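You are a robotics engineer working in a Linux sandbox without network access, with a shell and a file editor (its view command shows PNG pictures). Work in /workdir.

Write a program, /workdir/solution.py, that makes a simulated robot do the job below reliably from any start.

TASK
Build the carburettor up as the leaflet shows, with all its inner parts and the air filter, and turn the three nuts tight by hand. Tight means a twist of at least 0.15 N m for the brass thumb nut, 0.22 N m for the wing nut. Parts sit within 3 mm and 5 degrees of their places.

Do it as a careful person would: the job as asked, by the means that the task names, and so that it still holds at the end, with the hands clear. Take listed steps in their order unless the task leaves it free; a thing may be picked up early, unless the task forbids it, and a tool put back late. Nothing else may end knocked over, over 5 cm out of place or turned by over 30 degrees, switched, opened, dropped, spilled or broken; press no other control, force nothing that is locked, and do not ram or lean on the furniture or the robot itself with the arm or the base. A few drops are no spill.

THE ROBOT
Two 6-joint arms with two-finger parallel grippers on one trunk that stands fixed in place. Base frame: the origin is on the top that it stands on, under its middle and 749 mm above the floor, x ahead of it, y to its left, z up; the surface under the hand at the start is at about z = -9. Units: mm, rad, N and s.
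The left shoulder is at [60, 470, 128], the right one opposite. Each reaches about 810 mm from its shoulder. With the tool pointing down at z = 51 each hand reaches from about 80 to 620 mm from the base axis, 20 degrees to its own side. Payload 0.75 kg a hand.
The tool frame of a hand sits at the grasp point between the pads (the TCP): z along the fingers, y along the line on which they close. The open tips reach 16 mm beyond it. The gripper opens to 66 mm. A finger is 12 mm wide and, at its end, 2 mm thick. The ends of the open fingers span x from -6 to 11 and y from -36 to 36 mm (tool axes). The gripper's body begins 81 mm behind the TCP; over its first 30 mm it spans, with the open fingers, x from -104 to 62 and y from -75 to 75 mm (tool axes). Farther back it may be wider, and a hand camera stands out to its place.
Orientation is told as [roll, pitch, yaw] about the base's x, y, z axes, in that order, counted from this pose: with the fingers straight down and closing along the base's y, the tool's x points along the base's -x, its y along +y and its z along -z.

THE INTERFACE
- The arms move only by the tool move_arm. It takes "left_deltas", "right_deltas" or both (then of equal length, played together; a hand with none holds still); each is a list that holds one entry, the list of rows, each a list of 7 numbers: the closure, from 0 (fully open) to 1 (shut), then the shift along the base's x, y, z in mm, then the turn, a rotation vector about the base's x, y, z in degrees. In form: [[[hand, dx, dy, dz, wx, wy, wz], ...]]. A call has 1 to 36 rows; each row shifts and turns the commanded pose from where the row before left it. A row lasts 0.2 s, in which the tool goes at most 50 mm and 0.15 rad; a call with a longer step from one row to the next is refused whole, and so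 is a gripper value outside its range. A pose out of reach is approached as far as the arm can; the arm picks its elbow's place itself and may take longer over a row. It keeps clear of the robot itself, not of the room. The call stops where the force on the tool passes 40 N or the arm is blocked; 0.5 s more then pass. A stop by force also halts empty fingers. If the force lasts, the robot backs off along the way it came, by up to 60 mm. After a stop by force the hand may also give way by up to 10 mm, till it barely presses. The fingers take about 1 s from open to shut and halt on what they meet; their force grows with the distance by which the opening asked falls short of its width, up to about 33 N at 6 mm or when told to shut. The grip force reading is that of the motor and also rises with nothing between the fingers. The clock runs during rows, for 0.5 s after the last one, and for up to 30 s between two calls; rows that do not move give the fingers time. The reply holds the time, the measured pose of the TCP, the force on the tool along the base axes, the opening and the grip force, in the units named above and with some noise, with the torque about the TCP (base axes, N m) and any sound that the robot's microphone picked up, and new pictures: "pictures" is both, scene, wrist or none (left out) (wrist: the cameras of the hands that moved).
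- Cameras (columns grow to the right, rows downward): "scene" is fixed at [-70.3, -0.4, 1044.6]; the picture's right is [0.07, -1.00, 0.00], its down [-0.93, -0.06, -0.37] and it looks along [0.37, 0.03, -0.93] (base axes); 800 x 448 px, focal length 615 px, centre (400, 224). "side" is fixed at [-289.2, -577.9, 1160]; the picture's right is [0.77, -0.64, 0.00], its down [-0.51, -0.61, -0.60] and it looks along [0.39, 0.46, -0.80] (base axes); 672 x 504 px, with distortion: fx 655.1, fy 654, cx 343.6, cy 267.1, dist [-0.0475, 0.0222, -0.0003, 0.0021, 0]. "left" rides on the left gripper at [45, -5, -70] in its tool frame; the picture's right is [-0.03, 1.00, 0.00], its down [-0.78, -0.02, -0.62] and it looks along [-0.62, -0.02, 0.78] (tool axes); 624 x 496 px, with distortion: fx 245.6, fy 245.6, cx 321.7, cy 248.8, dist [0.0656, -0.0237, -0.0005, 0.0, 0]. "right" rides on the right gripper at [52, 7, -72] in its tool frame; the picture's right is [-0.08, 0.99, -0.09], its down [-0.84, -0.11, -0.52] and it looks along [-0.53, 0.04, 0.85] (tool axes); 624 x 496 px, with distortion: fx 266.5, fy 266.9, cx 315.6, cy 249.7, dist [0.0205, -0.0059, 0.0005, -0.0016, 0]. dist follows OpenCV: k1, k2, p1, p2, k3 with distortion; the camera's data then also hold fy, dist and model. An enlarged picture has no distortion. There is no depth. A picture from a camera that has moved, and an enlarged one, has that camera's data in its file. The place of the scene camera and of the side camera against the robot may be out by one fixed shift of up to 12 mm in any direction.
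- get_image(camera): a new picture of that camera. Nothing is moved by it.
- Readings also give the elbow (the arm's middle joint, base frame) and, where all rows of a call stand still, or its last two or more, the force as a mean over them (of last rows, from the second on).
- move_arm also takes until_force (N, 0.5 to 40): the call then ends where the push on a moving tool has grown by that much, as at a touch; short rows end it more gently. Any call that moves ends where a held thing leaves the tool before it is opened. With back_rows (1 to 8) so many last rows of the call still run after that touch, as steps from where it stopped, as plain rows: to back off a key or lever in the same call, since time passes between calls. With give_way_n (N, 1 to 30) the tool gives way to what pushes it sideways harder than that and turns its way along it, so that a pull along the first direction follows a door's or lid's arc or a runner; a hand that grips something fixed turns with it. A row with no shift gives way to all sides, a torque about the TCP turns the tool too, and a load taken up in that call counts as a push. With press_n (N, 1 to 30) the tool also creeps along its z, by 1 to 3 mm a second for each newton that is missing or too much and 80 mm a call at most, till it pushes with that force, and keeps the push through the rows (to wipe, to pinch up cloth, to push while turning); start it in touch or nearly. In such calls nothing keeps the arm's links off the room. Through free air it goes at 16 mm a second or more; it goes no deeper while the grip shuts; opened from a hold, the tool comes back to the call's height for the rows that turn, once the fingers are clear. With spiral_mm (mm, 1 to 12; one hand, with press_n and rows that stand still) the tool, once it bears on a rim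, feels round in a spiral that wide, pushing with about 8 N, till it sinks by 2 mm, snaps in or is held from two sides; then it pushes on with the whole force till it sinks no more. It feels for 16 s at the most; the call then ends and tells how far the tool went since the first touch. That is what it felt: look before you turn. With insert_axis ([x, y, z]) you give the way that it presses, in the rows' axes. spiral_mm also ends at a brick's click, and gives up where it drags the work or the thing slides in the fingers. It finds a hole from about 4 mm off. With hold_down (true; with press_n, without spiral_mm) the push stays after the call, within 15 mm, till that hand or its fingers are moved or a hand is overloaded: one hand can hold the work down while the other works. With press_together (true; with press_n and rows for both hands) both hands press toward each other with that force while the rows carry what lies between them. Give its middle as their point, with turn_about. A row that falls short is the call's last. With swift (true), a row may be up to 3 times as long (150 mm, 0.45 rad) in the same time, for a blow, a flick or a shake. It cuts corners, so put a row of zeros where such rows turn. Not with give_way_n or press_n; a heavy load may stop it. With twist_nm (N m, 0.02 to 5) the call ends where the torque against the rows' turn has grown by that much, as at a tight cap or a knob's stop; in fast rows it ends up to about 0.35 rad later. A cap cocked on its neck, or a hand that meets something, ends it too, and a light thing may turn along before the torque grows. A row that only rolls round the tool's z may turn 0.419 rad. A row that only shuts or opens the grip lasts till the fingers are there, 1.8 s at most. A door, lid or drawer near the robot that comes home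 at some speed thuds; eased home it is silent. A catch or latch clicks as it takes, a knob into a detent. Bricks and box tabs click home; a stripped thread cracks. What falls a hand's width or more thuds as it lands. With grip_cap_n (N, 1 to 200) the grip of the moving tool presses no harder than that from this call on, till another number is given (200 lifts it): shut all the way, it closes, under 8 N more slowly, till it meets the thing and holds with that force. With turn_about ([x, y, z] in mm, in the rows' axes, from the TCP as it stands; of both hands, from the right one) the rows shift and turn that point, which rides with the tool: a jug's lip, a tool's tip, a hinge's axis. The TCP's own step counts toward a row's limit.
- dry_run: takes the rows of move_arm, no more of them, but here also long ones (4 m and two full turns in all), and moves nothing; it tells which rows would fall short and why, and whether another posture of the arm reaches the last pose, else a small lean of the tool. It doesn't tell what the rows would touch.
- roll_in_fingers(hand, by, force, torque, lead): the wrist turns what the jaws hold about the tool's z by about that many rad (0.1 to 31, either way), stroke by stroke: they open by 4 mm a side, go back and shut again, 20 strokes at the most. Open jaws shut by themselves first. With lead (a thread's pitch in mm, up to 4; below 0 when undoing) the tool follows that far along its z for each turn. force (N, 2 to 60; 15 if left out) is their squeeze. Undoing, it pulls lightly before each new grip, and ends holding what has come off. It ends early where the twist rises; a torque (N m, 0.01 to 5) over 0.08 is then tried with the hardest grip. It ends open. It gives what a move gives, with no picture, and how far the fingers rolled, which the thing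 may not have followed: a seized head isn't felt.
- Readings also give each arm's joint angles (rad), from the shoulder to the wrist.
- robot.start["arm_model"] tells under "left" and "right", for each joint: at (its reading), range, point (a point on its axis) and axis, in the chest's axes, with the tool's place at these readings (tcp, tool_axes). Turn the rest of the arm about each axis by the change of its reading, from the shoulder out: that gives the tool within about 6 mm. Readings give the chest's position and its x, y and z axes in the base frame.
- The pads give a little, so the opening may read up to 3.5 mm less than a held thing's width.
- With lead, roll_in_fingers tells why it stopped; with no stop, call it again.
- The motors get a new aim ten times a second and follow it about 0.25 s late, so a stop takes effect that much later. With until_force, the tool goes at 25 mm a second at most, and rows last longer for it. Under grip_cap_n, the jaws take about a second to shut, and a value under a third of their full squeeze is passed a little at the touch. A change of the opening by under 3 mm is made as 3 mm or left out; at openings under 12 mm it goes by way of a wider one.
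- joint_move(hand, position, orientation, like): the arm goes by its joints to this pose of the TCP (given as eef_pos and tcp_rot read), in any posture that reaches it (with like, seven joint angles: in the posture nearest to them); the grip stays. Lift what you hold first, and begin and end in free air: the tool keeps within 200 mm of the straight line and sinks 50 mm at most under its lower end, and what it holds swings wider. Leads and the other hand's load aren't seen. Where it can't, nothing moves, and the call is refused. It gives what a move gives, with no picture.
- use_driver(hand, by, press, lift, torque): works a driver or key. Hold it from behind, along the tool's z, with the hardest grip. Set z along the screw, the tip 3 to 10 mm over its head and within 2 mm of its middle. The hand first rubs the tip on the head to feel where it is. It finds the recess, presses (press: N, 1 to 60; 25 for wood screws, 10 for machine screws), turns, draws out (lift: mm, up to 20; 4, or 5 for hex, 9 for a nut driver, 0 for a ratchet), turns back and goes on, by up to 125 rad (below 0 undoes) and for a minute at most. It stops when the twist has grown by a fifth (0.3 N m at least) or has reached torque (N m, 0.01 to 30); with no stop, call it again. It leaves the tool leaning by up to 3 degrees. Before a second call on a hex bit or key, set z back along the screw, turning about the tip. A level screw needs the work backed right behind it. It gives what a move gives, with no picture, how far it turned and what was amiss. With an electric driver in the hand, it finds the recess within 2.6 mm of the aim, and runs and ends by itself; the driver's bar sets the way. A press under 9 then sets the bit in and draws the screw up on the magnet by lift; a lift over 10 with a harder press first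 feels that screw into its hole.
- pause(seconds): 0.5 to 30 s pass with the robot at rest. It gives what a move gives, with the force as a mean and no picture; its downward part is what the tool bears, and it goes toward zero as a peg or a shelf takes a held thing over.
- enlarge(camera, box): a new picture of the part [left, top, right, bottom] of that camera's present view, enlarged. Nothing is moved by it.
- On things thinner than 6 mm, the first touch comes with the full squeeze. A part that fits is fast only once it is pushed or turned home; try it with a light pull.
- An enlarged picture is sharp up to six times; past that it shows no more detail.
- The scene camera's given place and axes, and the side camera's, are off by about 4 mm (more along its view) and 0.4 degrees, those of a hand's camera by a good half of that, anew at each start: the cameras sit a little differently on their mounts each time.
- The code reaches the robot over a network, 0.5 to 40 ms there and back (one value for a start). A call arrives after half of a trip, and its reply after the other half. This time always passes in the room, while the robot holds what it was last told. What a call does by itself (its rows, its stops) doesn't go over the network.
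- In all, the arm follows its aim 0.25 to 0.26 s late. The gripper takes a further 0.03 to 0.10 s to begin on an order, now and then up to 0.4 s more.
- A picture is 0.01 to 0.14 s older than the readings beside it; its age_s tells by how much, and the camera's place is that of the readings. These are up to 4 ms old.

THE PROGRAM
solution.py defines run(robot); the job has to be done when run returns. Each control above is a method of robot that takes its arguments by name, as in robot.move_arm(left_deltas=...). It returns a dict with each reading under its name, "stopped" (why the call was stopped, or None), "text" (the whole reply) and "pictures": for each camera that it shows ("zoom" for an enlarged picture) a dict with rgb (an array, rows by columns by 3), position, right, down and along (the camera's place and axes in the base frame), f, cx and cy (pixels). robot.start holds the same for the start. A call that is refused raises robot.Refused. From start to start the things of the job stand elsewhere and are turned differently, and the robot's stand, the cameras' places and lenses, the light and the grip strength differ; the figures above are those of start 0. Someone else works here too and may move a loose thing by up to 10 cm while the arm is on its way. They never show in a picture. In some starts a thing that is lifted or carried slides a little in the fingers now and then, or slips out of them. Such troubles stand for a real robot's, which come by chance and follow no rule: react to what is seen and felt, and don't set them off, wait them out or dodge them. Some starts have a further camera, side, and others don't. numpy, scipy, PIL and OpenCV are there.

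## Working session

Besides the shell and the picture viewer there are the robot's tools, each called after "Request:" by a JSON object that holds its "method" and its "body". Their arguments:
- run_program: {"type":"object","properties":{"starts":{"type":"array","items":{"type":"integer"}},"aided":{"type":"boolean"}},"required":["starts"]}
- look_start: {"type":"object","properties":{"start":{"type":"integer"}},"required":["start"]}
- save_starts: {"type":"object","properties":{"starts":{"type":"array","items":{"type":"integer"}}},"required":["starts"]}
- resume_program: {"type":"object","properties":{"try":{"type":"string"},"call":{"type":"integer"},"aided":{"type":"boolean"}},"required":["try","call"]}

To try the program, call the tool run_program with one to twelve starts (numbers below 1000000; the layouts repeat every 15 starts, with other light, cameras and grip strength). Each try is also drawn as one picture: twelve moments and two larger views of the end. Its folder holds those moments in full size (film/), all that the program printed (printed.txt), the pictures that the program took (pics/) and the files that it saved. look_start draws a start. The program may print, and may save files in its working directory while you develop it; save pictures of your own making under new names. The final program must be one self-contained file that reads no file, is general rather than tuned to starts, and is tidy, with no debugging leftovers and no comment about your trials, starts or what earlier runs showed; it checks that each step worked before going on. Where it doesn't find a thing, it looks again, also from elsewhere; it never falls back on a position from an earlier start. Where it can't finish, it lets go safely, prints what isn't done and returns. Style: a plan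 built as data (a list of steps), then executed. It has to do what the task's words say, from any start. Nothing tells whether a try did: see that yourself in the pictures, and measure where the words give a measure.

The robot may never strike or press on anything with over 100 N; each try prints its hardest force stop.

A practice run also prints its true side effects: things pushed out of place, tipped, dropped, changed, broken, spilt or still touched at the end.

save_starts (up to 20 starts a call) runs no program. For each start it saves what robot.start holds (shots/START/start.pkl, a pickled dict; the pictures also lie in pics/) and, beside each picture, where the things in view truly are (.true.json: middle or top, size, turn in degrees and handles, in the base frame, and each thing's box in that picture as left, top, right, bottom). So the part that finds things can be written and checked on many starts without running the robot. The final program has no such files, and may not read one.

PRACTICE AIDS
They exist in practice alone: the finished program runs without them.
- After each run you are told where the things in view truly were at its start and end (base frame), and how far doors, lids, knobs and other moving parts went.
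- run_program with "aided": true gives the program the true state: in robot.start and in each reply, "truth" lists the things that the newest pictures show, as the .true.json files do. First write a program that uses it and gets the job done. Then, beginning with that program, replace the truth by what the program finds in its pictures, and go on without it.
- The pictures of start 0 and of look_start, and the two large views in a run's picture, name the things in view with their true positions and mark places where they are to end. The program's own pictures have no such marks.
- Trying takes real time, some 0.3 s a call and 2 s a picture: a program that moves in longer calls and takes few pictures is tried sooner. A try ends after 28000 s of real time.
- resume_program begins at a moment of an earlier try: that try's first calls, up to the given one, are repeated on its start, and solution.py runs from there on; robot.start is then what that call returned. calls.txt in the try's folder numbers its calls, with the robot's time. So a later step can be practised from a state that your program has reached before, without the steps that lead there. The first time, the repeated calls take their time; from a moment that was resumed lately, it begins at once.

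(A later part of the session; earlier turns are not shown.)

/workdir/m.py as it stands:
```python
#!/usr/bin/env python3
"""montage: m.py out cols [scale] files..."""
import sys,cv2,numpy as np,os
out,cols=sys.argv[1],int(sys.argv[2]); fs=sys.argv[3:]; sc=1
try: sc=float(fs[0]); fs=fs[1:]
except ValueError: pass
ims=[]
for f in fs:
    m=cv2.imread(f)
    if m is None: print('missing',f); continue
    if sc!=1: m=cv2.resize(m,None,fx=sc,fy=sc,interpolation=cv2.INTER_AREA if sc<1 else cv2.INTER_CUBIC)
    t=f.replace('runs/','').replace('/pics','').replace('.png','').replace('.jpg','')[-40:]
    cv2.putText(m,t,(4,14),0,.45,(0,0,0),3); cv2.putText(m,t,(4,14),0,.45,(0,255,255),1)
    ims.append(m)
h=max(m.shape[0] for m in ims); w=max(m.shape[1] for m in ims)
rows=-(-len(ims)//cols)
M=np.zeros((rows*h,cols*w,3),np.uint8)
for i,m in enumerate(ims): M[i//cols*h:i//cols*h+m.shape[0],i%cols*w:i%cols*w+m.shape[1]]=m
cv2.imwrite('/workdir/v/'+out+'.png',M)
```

Request:
{"method": "run_program", "body": {"starts": [23,22], "aided": true}}

```text
start 23: the program ran to its end; ended at 337 s after 271 calls; force stops 11, the hardest at 59 N; side effects: none; picture: runs/006_start23/film.png
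truly, at the start (base frame, mm): brass emulsion tube middle [213.0, 313.0, 14.0], turned -90.0 degrees; brass emulsion tube middle [213.0, 279.0, 14.0], turned -90.0 degrees; pump spring middle [214.0, 243.0, 4.0], turned -90.0 degrees; pump plunger middle [214.0, 207.0, 6.0], turned -90.0 degrees; fuel strainer middle [92.0, 273.0, 10.0], turned -121.0 degrees; grey choke tube middle [370.0, 113.0, 7.0], turned -69.0 degrees; grey choke tube middle [168.0, 152.0, 7.0], turned -71.0 degrees; booster venturi middle [268.0, 340.0, 0.0], turned -89.0 degrees; booster venturi middle [298.0, 427.0, 0.0], turned -88.0 degrees; brass float middle [398.0, 217.0, 7.0], turned -60.0 degrees; green gasket middle [240.0, -125.0, 4.0], turned -90.0 degrees; top cover middle [198.0, -305.0, 29.0], turned -56.0 degrees; filter element middle [410.0, 362.0, 11.0], turned -125.0 degrees; filter lid middle [433.0, -88.0, 1.0], turned -83.0 degrees; brass thumb nut middle [335.0, -178.0, 2.0], turned -82.0 degrees; brass thumb nut middle [364.0, -217.0, 2.0], turned -70.0 degrees
truly, at the end (base frame, mm): brass emulsion tube middle [213.0, 313.0, 14.0], turned -90.0 degrees; brass emulsion tube middle [213.0, 279.0, 14.0], turned -90.0 degrees; pump spring middle [214.0, 243.0, 4.0], turned -90.0 degrees; pump plunger middle [214.0, 207.0, 6.0], turned -90.0 degrees; fuel strainer middle [92.0, 273.0, 10.0], turned -121.0 degrees; grey choke tube middle [370.0, 113.0, 7.0], turned -69.0 degrees; grey choke tube middle [168.0, 152.0, 7.0], turned -71.0 degrees; booster venturi middle [268.0, 340.0, 0.0], turned -89.0 degrees; booster venturi middle [298.0, 427.0, 0.0], turned -88.0 degrees; brass float middle [344.0, 268.0, 7.0], turned -58.0 degrees; green gasket middle [240.0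, -125.0, 4.0], turned -90.0 degrees; top cover middle [198.0, -305.0, 29.0], turned -56.0 degrees; filter element middle [410.0, 362.0, 11.0], turned -125.0 degrees; filter lid middle [433.0, -88.0, 1.0], turned -83.0 degrees; brass thumb nut middle [335.0, -178.0, 2.0], turned -82.0 degrees; brass thumb nut middle [364.0, -217.0, 2.0], turned -70.0 degrees
STOP stopped in row 3 (left hand): the force on the tool passed its limit at 40 N (the readings are from after the stop); the commanded pose is now the measured one
STOP stopped in row 4 (left hand): the arm was blocked (hand on something outside); the commanded pose is now the measured one
STOP stopped in row 4 (left hand): the force on the tool passed its limit at 40 N (the readings are from after the stop); the commanded pose is now the measured one
STOP stopped in row 8 (right hand): the force on the tool passed its limit at 42 N (the readings are from after the stop); the commanded pose is now the measured one
STOP stopped in row 3 (right hand): the force on the tool passed its limit at 46 N (the readings are from after the stop); the commanded pose is now the measured one
STOP stopped in row 7 (right hand): the force on the tool passed its limit at 41 N (the readings are from after the stop); the commanded pose is now the measured one
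STOP stopped in row 7 (right hand): the force on the tool passed its limit at 40 N (the readings are from after the stop) (hand on the other arm); the commanded pose is now the measured one
STOP stopped in row 6 (right hand): the force on the tool passed its limit at 47 N (the readings are from after the stop); the commanded pose is now the measured one
STOP stopped in row 5 (right hand): the force on the tool passed its limit at 40 N (the readings are from after the stop); the commanded pose is now the measured one
STOP stopped in row 3 (right hand): the force on the tool passed its limit at 59 N (the readings are from after the stop) (hand on the other arm); the commanded pose is now the measured one
STOP stopped in row 8 (right hand): the force on the tool passed its limit at 44 N (the readings are from after the stop) (hand on the other arm); the commanded pose is now the measured one
STOP stopped in row 3 (right hand): the force on the tool passed its limit at 44 N (the readings are from after the stop) (hand on the other arm); the commanded pose is now the measured one

start 22: the program ran to its end; ended at 400 s after 271 calls; force stops 1, the hardest at 40 N; side effects: none; picture: runs/006_start22/film.png
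truly, at the start (base frame, mm): brass emulsion tube middle [289.0, 335.0, 15.0], turned -97.0 degrees; brass emulsion tube middle [285.0, 302.0, 15.0], turned -97.0 degrees; pump spring middle [281.0, 267.0, 5.0], turned -97.0 degrees; pump plunger middle [276.0, 231.0, 7.0], turned -97.0 degrees; fuel strainer middle [237.0, 419.0, 11.0], turned -133.0 degrees; grey choke tube middle [324.0, 218.0, 8.0], turned -94.0 degrees; grey choke tube middle [336.0, 281.0, 8.0], turned -105.0 degrees; booster venturi middle [402.0, 302.0, 1.0], turned -102.0 degrees; booster venturi middle [469.0, 328.0, 1.0], turned -132.0 degrees; brass float middle [489.0, 99.0, 8.0], turned -110.0 degrees; green gasket middle [258.0, -102.0, 5.0], turned -97.0 degrees; top cover middle [228.0, -317.0, 29.0], turned -113.0 degrees; filter element middle [515.0, 222.0, 11.0], turned -103.0 degrees; filter lid middle [468.0, -75.0, 2.0], turned -78.0 degrees; brass thumb nut middle [469.0, -206.0, 3.0], turned -61.0 degrees; brass thumb nut middle [360.0, -208.0, 3.0], turned -121.0 degrees
truly, at the end (base frame, mm): brass emulsion tube middle [289.0, 335.0, 15.0], turned -97.0 degrees; brass emulsion tube middle [285.0, 302.0, 15.0], turned -97.0 degrees; pump spring middle [281.0, 267.0, 5.0], turned -97.0 degrees; pump plunger middle [276.0, 231.0, 7.0], turned -97.0 degrees; fuel strainer middle [237.0, 419.0, 11.0], turned -133.0 degrees; grey choke tube middle [324.0, 218.0, 8.0], turned -94.0 degrees; grey choke tube middle [336.0, 281.0, 8.0], turned -105.0 degrees; booster venturi middle [402.0, 302.0, 1.0], turned -102.0 degrees; booster venturi middle [469.0, 328.0, 1.0], turned -132.0 degrees; brass float middle [489.0, 99.0, 8.0], turned -110.0 degrees; green gasket middle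 [258.0, -102.0, 5.0], turned -97.0 degrees; top cover middle [228.0, -317.0, 29.0], turned -113.0 degrees; filter element middle [515.0, 222.0, 11.0], turned -103.0 degrees; filter lid middle [468.0, -75.0, 2.0], turned -78.0 degrees; brass thumb nut middle [469.0, -206.0, 3.0], turned -61.0 degrees; brass thumb nut middle [360.0, -208.0, 3.0], turned -121.0 degrees
STOP stopped in row 14 (right hand): the force on the tool passed its limit at 40 N (the readings are from after the stop); the commanded pose is now the measured one
```

```bash
cd /workdir; grep -n -i stop runs/006_start2*/calls.txt | head; cd dev; python3 -c "
from kin0 import *
np.set_printoptions(precision=2,suppress=True,linewidth=200)
for st in(23,22):
  L=pickle.load(open(f'../runs/006_start{st}/log.pkl','rb'))
  for i,l in enumerate(L):
    if 'cmd' in l and l['r']['stopped']:
        k='left' if 'left' in l['r']['stopped'] else 'right'
        print(st,i,k,l['cmd'][k][0],l['r'][k+'_eef_pos'],l['r'][k+'_tcp_rot'],l['r'][k+'_joint angles'],l['r'][k+'_force'])
"; cd ..; ls runs/006_start22 | tr '\n' ' '; ./m.py a 3 .8 runs/006_start22/p*scene_{body,emulsion,spring,strainer,choke,venturi,float,gasket,cover,element,lid,nut}.png;  ./m.py b 3 runs/006_start22/p*side_{body,emulsion,spring,strainer,choke,venturi,float,gasket,cover,element,lid,nut}.png
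```

```text
23 171 left [256.19  49.07 176.41] [287.2, -31.3, 112.4] [0.828, 0.275, 3.138] [1.077, 0.298, 0.0, 1.813, 0.813, 0.264, -2.901] [1.3, -6.6, -6.8]
23 179 left [265.85 142.33 284.15] [268.3, -55.2, 92.5] [0.839, 0.104, 3.082] [1.075, 0.398, 0.0, 1.721, 0.993, 0.408, -2.983] [0.2, -0.9, 0.8]
23 181 left [222.78  32.19 150.24] [258.9, -89.4, 74.7] [0.873, 0.214, -3.108] [1.183, 0.478, 0.0, 1.684, 0.965, 0.168, -2.92] [0.8, -4.0, 0.4]
23 225 right [254.43  28.84 165.75] [297.2, 53.3, 77.3] [0.01, 0.103, -0.262] [1.11, 0.934, 0.0, 0.581, 0.105, 1.637, 1.377] [4.6, 10.4, 7.7]
23 229 right [267.22 -62.69 266.37] [273.2, 28.6, 105.1] [0.094, -0.058, 0.862] [1.14, 0.644, 0.0, 1.025, 0.077, 1.396, 0.262] [-10.1, -18.5, -0.5]
23 231 right [240.22 -10.09 183.83] [276.3, 53.0, 86.0] [0.281, -0.025, 0.246] [1.122, 0.632, 0.0, 1.131, 0.176, 1.152, 0.819] [-3.2, -6.5, -2.3]
23 239 right [190.25 -15.13 254.13] [249.7, 39.3, 124.2] [0.249, 0.021, 1.136] [1.124, 0.738, 0.0, 0.806, 0.25, 1.62, -0.002] [-3.6, -3.3, -3.8]
23 241 right [216.43  34.36 129.91] [264.9, 68.8, 64.1] [0.173, -0.068, 1.068] [1.15, 0.824, 0.0, 0.84, 0.169, 1.398, 0.054] [5.6, 15.7, -6.7]
23 245 right [230.9   25.14 141.97] [279.2, 68.7, 80.2] [0.161, -0.005, 0.838] [1.133, 0.89, 0.0, 0.658, 0.152, 1.543, 0.293] [-7.6, -17.0, -3.2]
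23 249 right [248.64 -18.04 177.69] [239.6, 66.1, 122.5] [0.124, -0.147, 2.038] [1.18, 0.862, 0.0, 0.572, 0.192, 1.703, -0.841] [-7.1, -17.5, -8.6]
23 257 right [210.38 -90.76 154.77] [232.6, -22.7, 92.2] [-0.255, -0.525, 1.515] [1.251, 0.185, 0.0, 1.918, -0.253, 0.485, -0.005] [-1.6, -6.3, -0.9]
23 259 right [279.66   7.47 170.5 ] [243.4, -20.7, 79.4] [-0.234, -0.379, 1.59] [1.218, 0.269, 0.0, 1.794, -0.14, 0.651, -0.236] [3.8, 8.3, -0.6]
22 135 right [ 360.  -177.3   75. ] [347.0, -257.3, 13.0] [-0.01, 0.028, 0.728] [0.644, 0.25, 0.0, 2.014, -0.017, 0.906, -0.073] [1.7, 0.6, 4.3]
calls.txt film film.png log.pkl p002_scene_all.png p003_scene_body.png p004_scene_emulsion.png p005_scene_spring.png p006_scene_plunger.png p007_scene_strainer.png p008_scene_choke.png p009_scene_venturi.png p010_scene_float.png p011_scene_gasket.png p012_scene_cover.png p013_scene_element.png p014_scene_lid.png p015_scene_nut.png p016_side_all.png p017_side_body.png p018_side_emulsion.png p019_side_spring.png p020_side_plunger.png p021_side_strainer.png p022_side_choke.png p023_side_venturi.png p024_side_float.png p025_side_gasket.png p026_side_cover.png p027_side_element.png p028_side_lid.png p029_side_nut.png p033_left_emulsion.png p035_left_emulsion.png p037_left_emulsion.png p042_left_spring.png p044_left_spring.png p046_left_spring.png p051_left_plunger.png p053_left_plunger.png p055_left_plunger.png p060_left_strainer.png p062_left_strainer.png p064_left_strainer.png p069_left_choke.png p071_left_choke.png p073_left_choke.png p078_left_venturi.png p080_left_venturi.png p082_left_venturi.png p087_left_float.png p089_left_float.png p091_left_float.png p096_right_gasket.png p098_right_gasket.png p100_right_gasket.png p105_right_cover.png p107_right_cover.png p109_right_cover.png p114_left_element.png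 p116_left_element.png p118_left_element.png p123_right_lid.png p125_right_lid.png p127_right_lid.png p132_right_nut.png p134_right_nut.png p136_right_nut.png p140_left_cal.png p142_left_cal.png p144_left_cal.png p146_left_cal.png p148_left_cal.png p150_left_cal.png p152_left_cal.png p154_left_cal.png p156_left_cal.png p158_left_cal.png p160_left_cal.png p162_left_cal.png p164_left_cal.png p166_left_cal.png p168_left_cal.png p170_left_cal.png p172_left_cal.png p174_left_cal.png p176_left_cal.png p178_left_cal.png p180_left_cal.png p182_left_cal.png p184_left_cal.png p186_left_cal.png p188_left_cal.png p190_left_cal.png p192_left_cal.png p194_left_cal.png p196_left_cal.png p198_left_cal.png p200_left_cal.png p202_left_cal.png p204_left_cal.png p206_left_cal.png p208_left_cal.png p210_left_cal.png p213_left_fing.png p214_left_fing.png p216_left_fing.png p217_left_fing.png p219_left_fing.png p220_left_fing.png p222_right_cal.png p224_right_cal.png p226_right_cal.png p228_right_cal.png p230_right_cal.png p232_right_cal.png p234_right_cal.png p236_right_cal.png p238_right_cal.png p240_right_cal.png p242_right_cal.png p244_right_cal.png p246_right_cal.png p248_right_cal.png p250_right_cal.png p252_right_cal.png p254_right_cal.png p256_right_cal.png p258_right_cal.png p260_right_cal.png p263_right_fing.png p264_right_fing.png p266_right_fing.png p267_right_fing.png p269_right_fing.png p270_right_fing.png pics printed.txt solution.py 
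```

View /workdir/v/a.png

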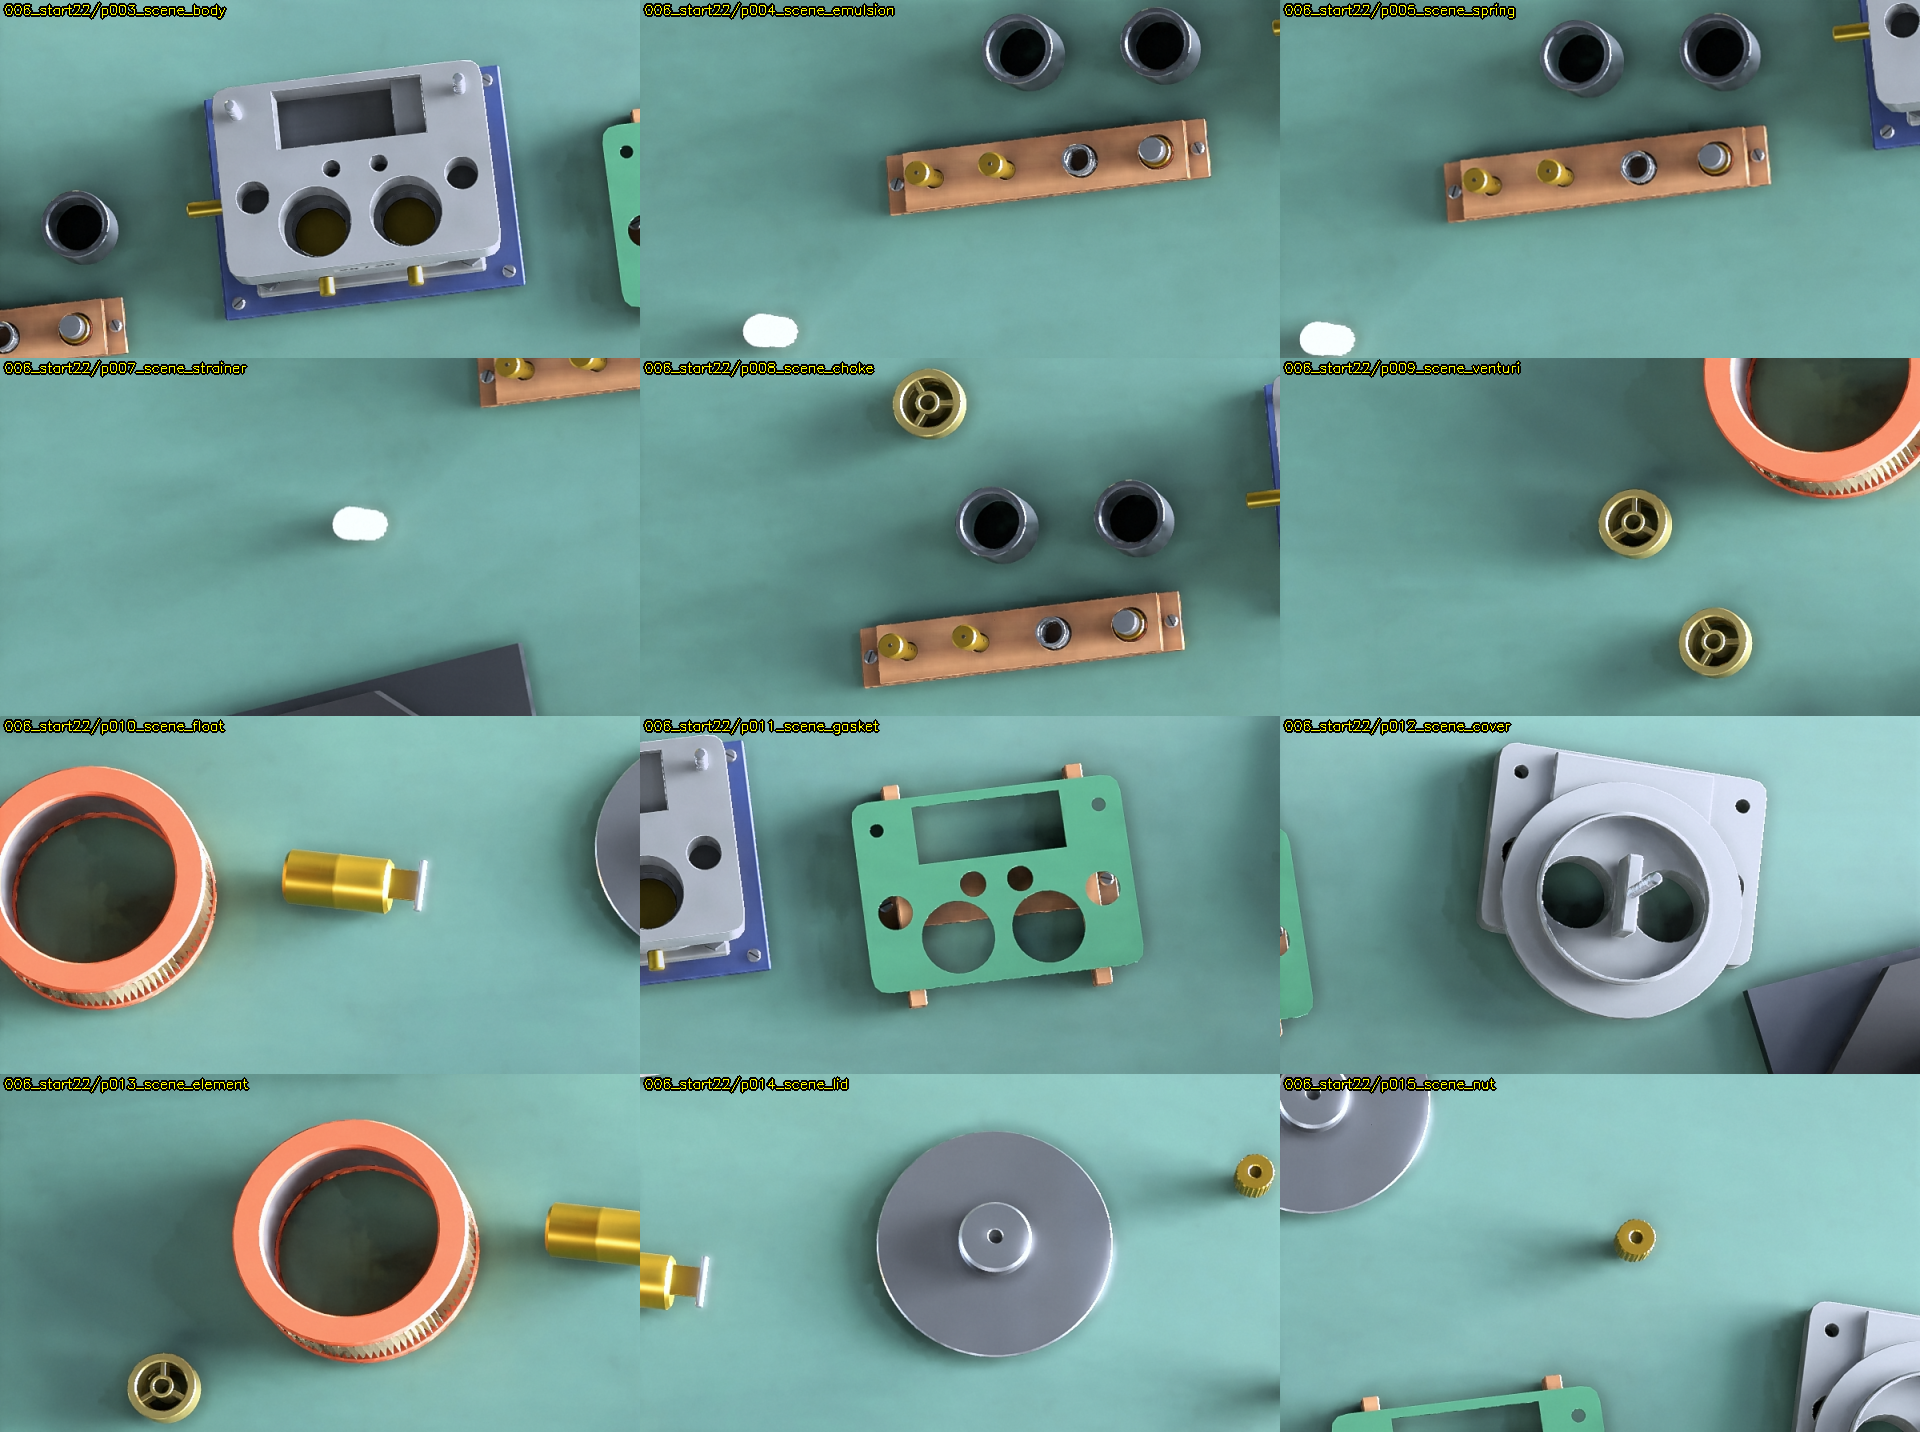

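View /workdir/v/b.png

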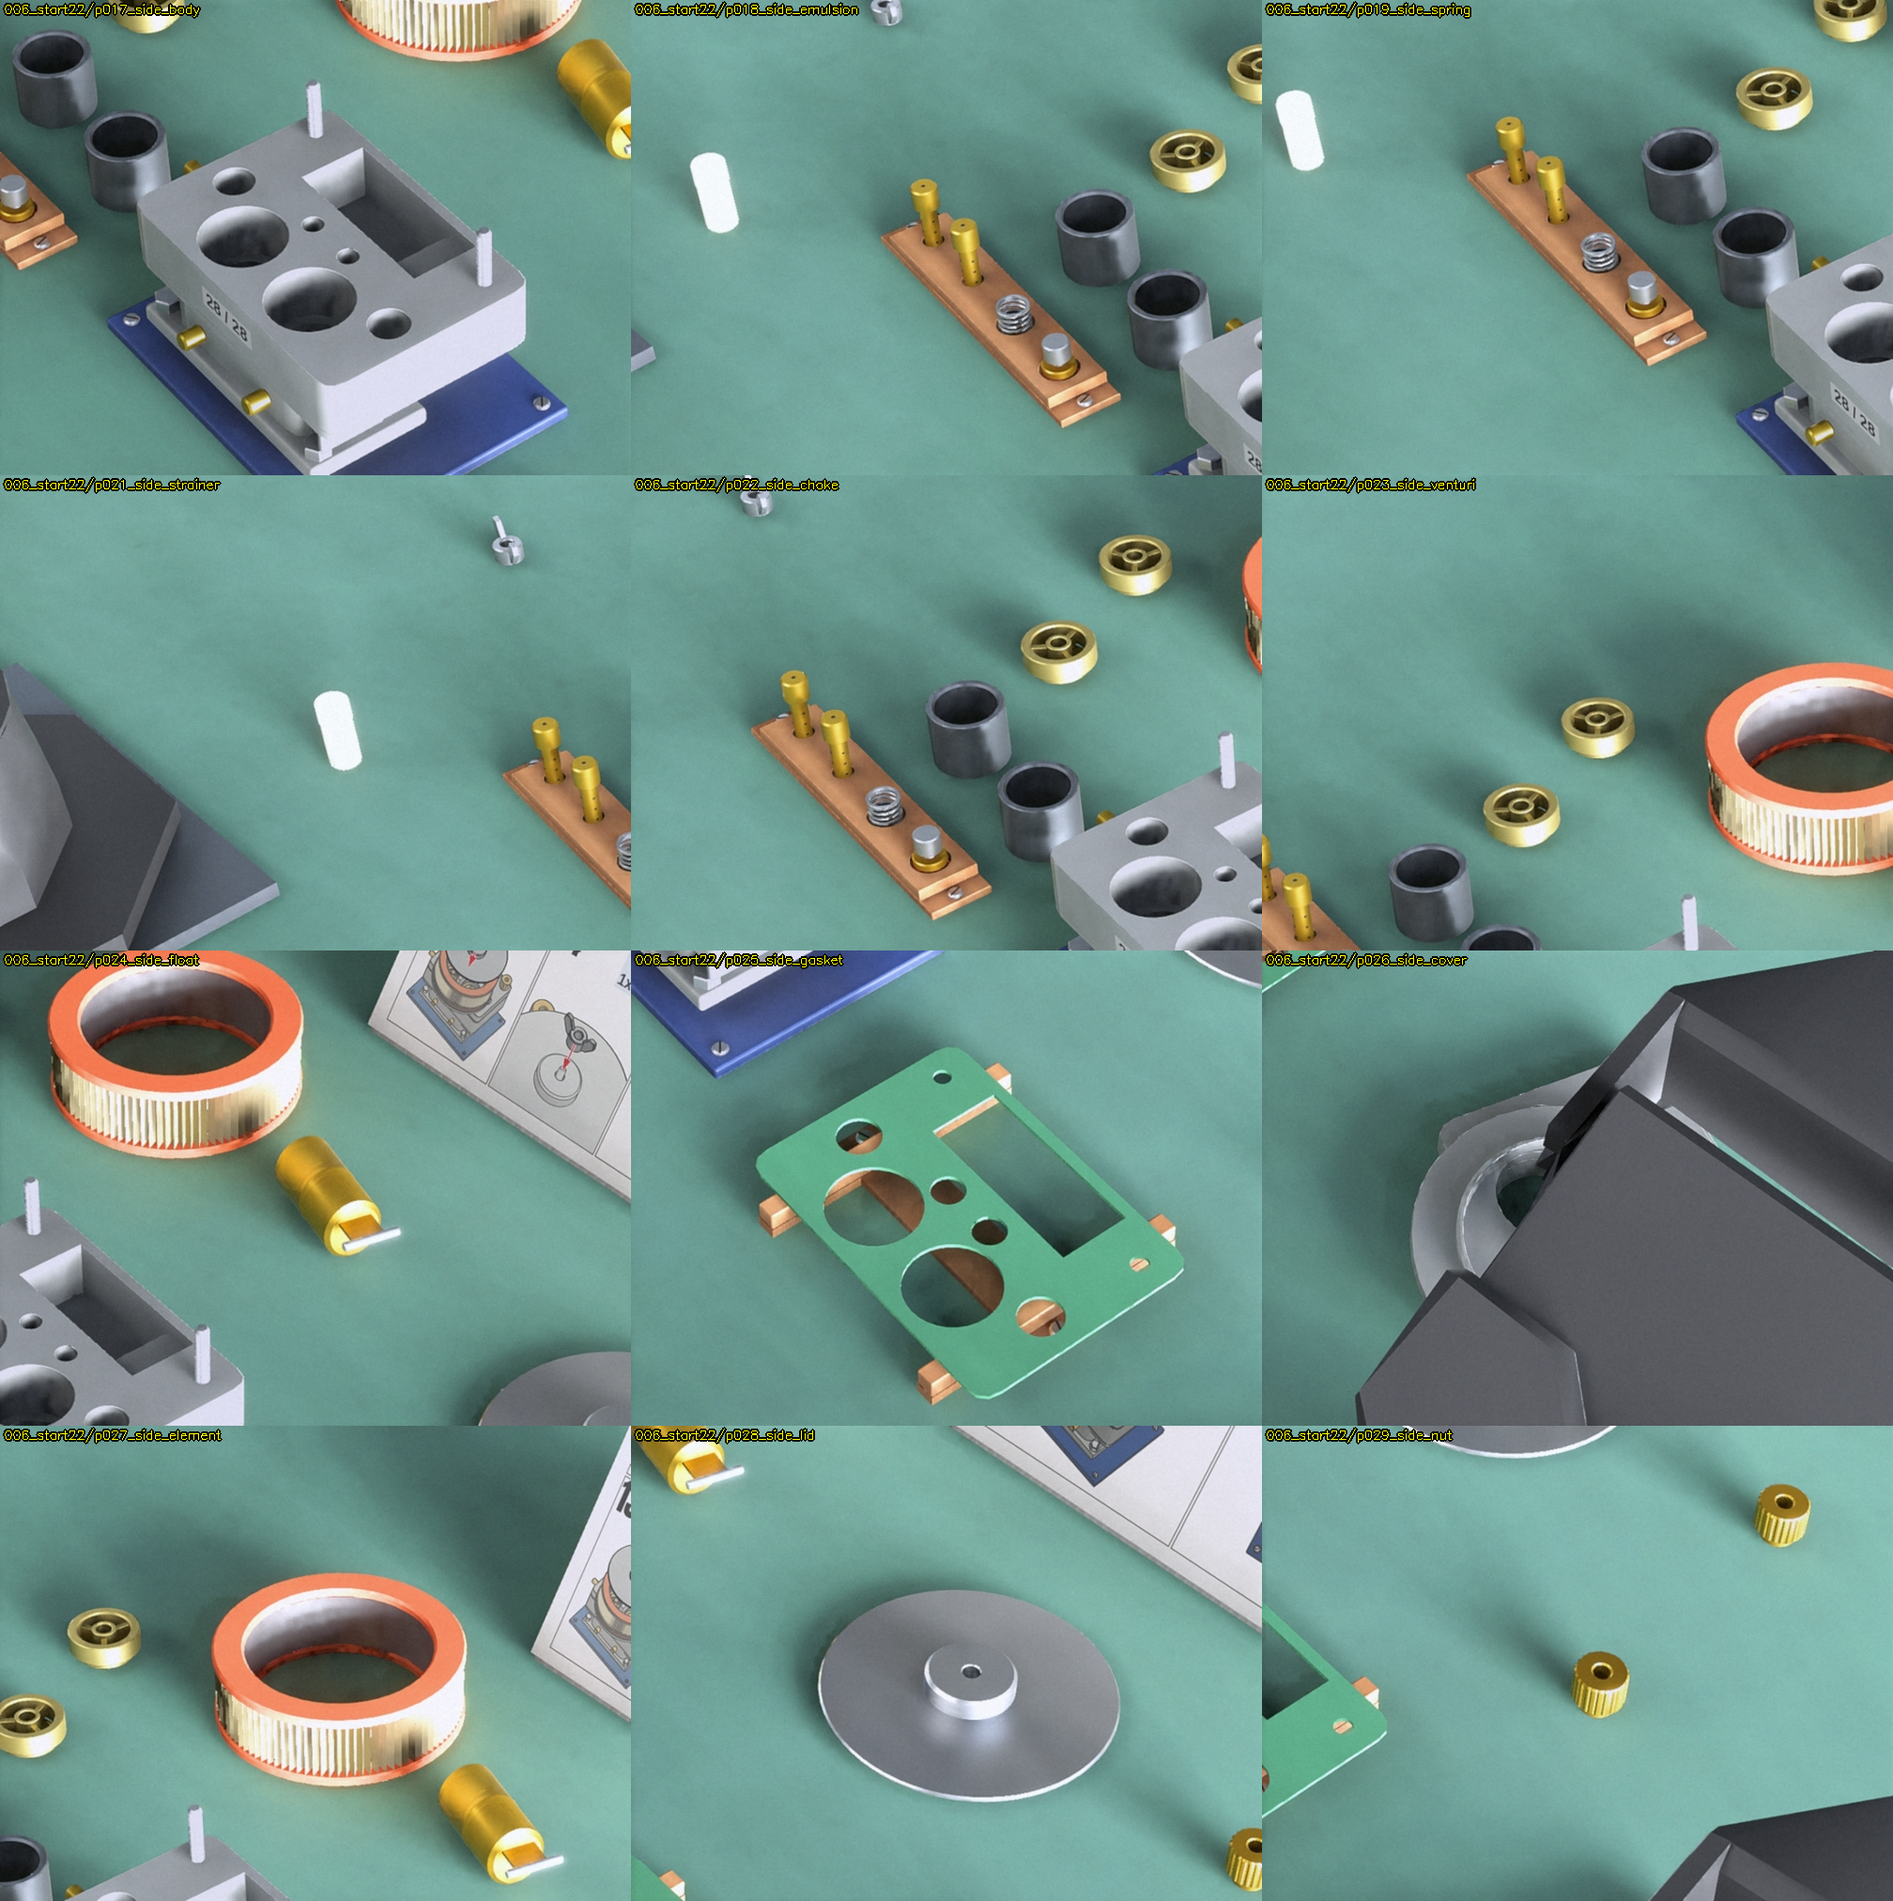

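```bash
cd /workdir; R=runs/006_start22; ./m.py a 3 $R/p0{33,35,42,44,51,53,60,62,69}_*.png;  ./m.py b 3 $R/p0{71,78,80,87,89,91,96,98}_*.png $R/p100*; ./m.py c 3 $R/p1{05,07,09,14,16,23,25,32,34}*.png; ./m.py d 3 $R/p2{13,16,19,14,17,20,64,67,70}*.png
```

```text
(no output)
```

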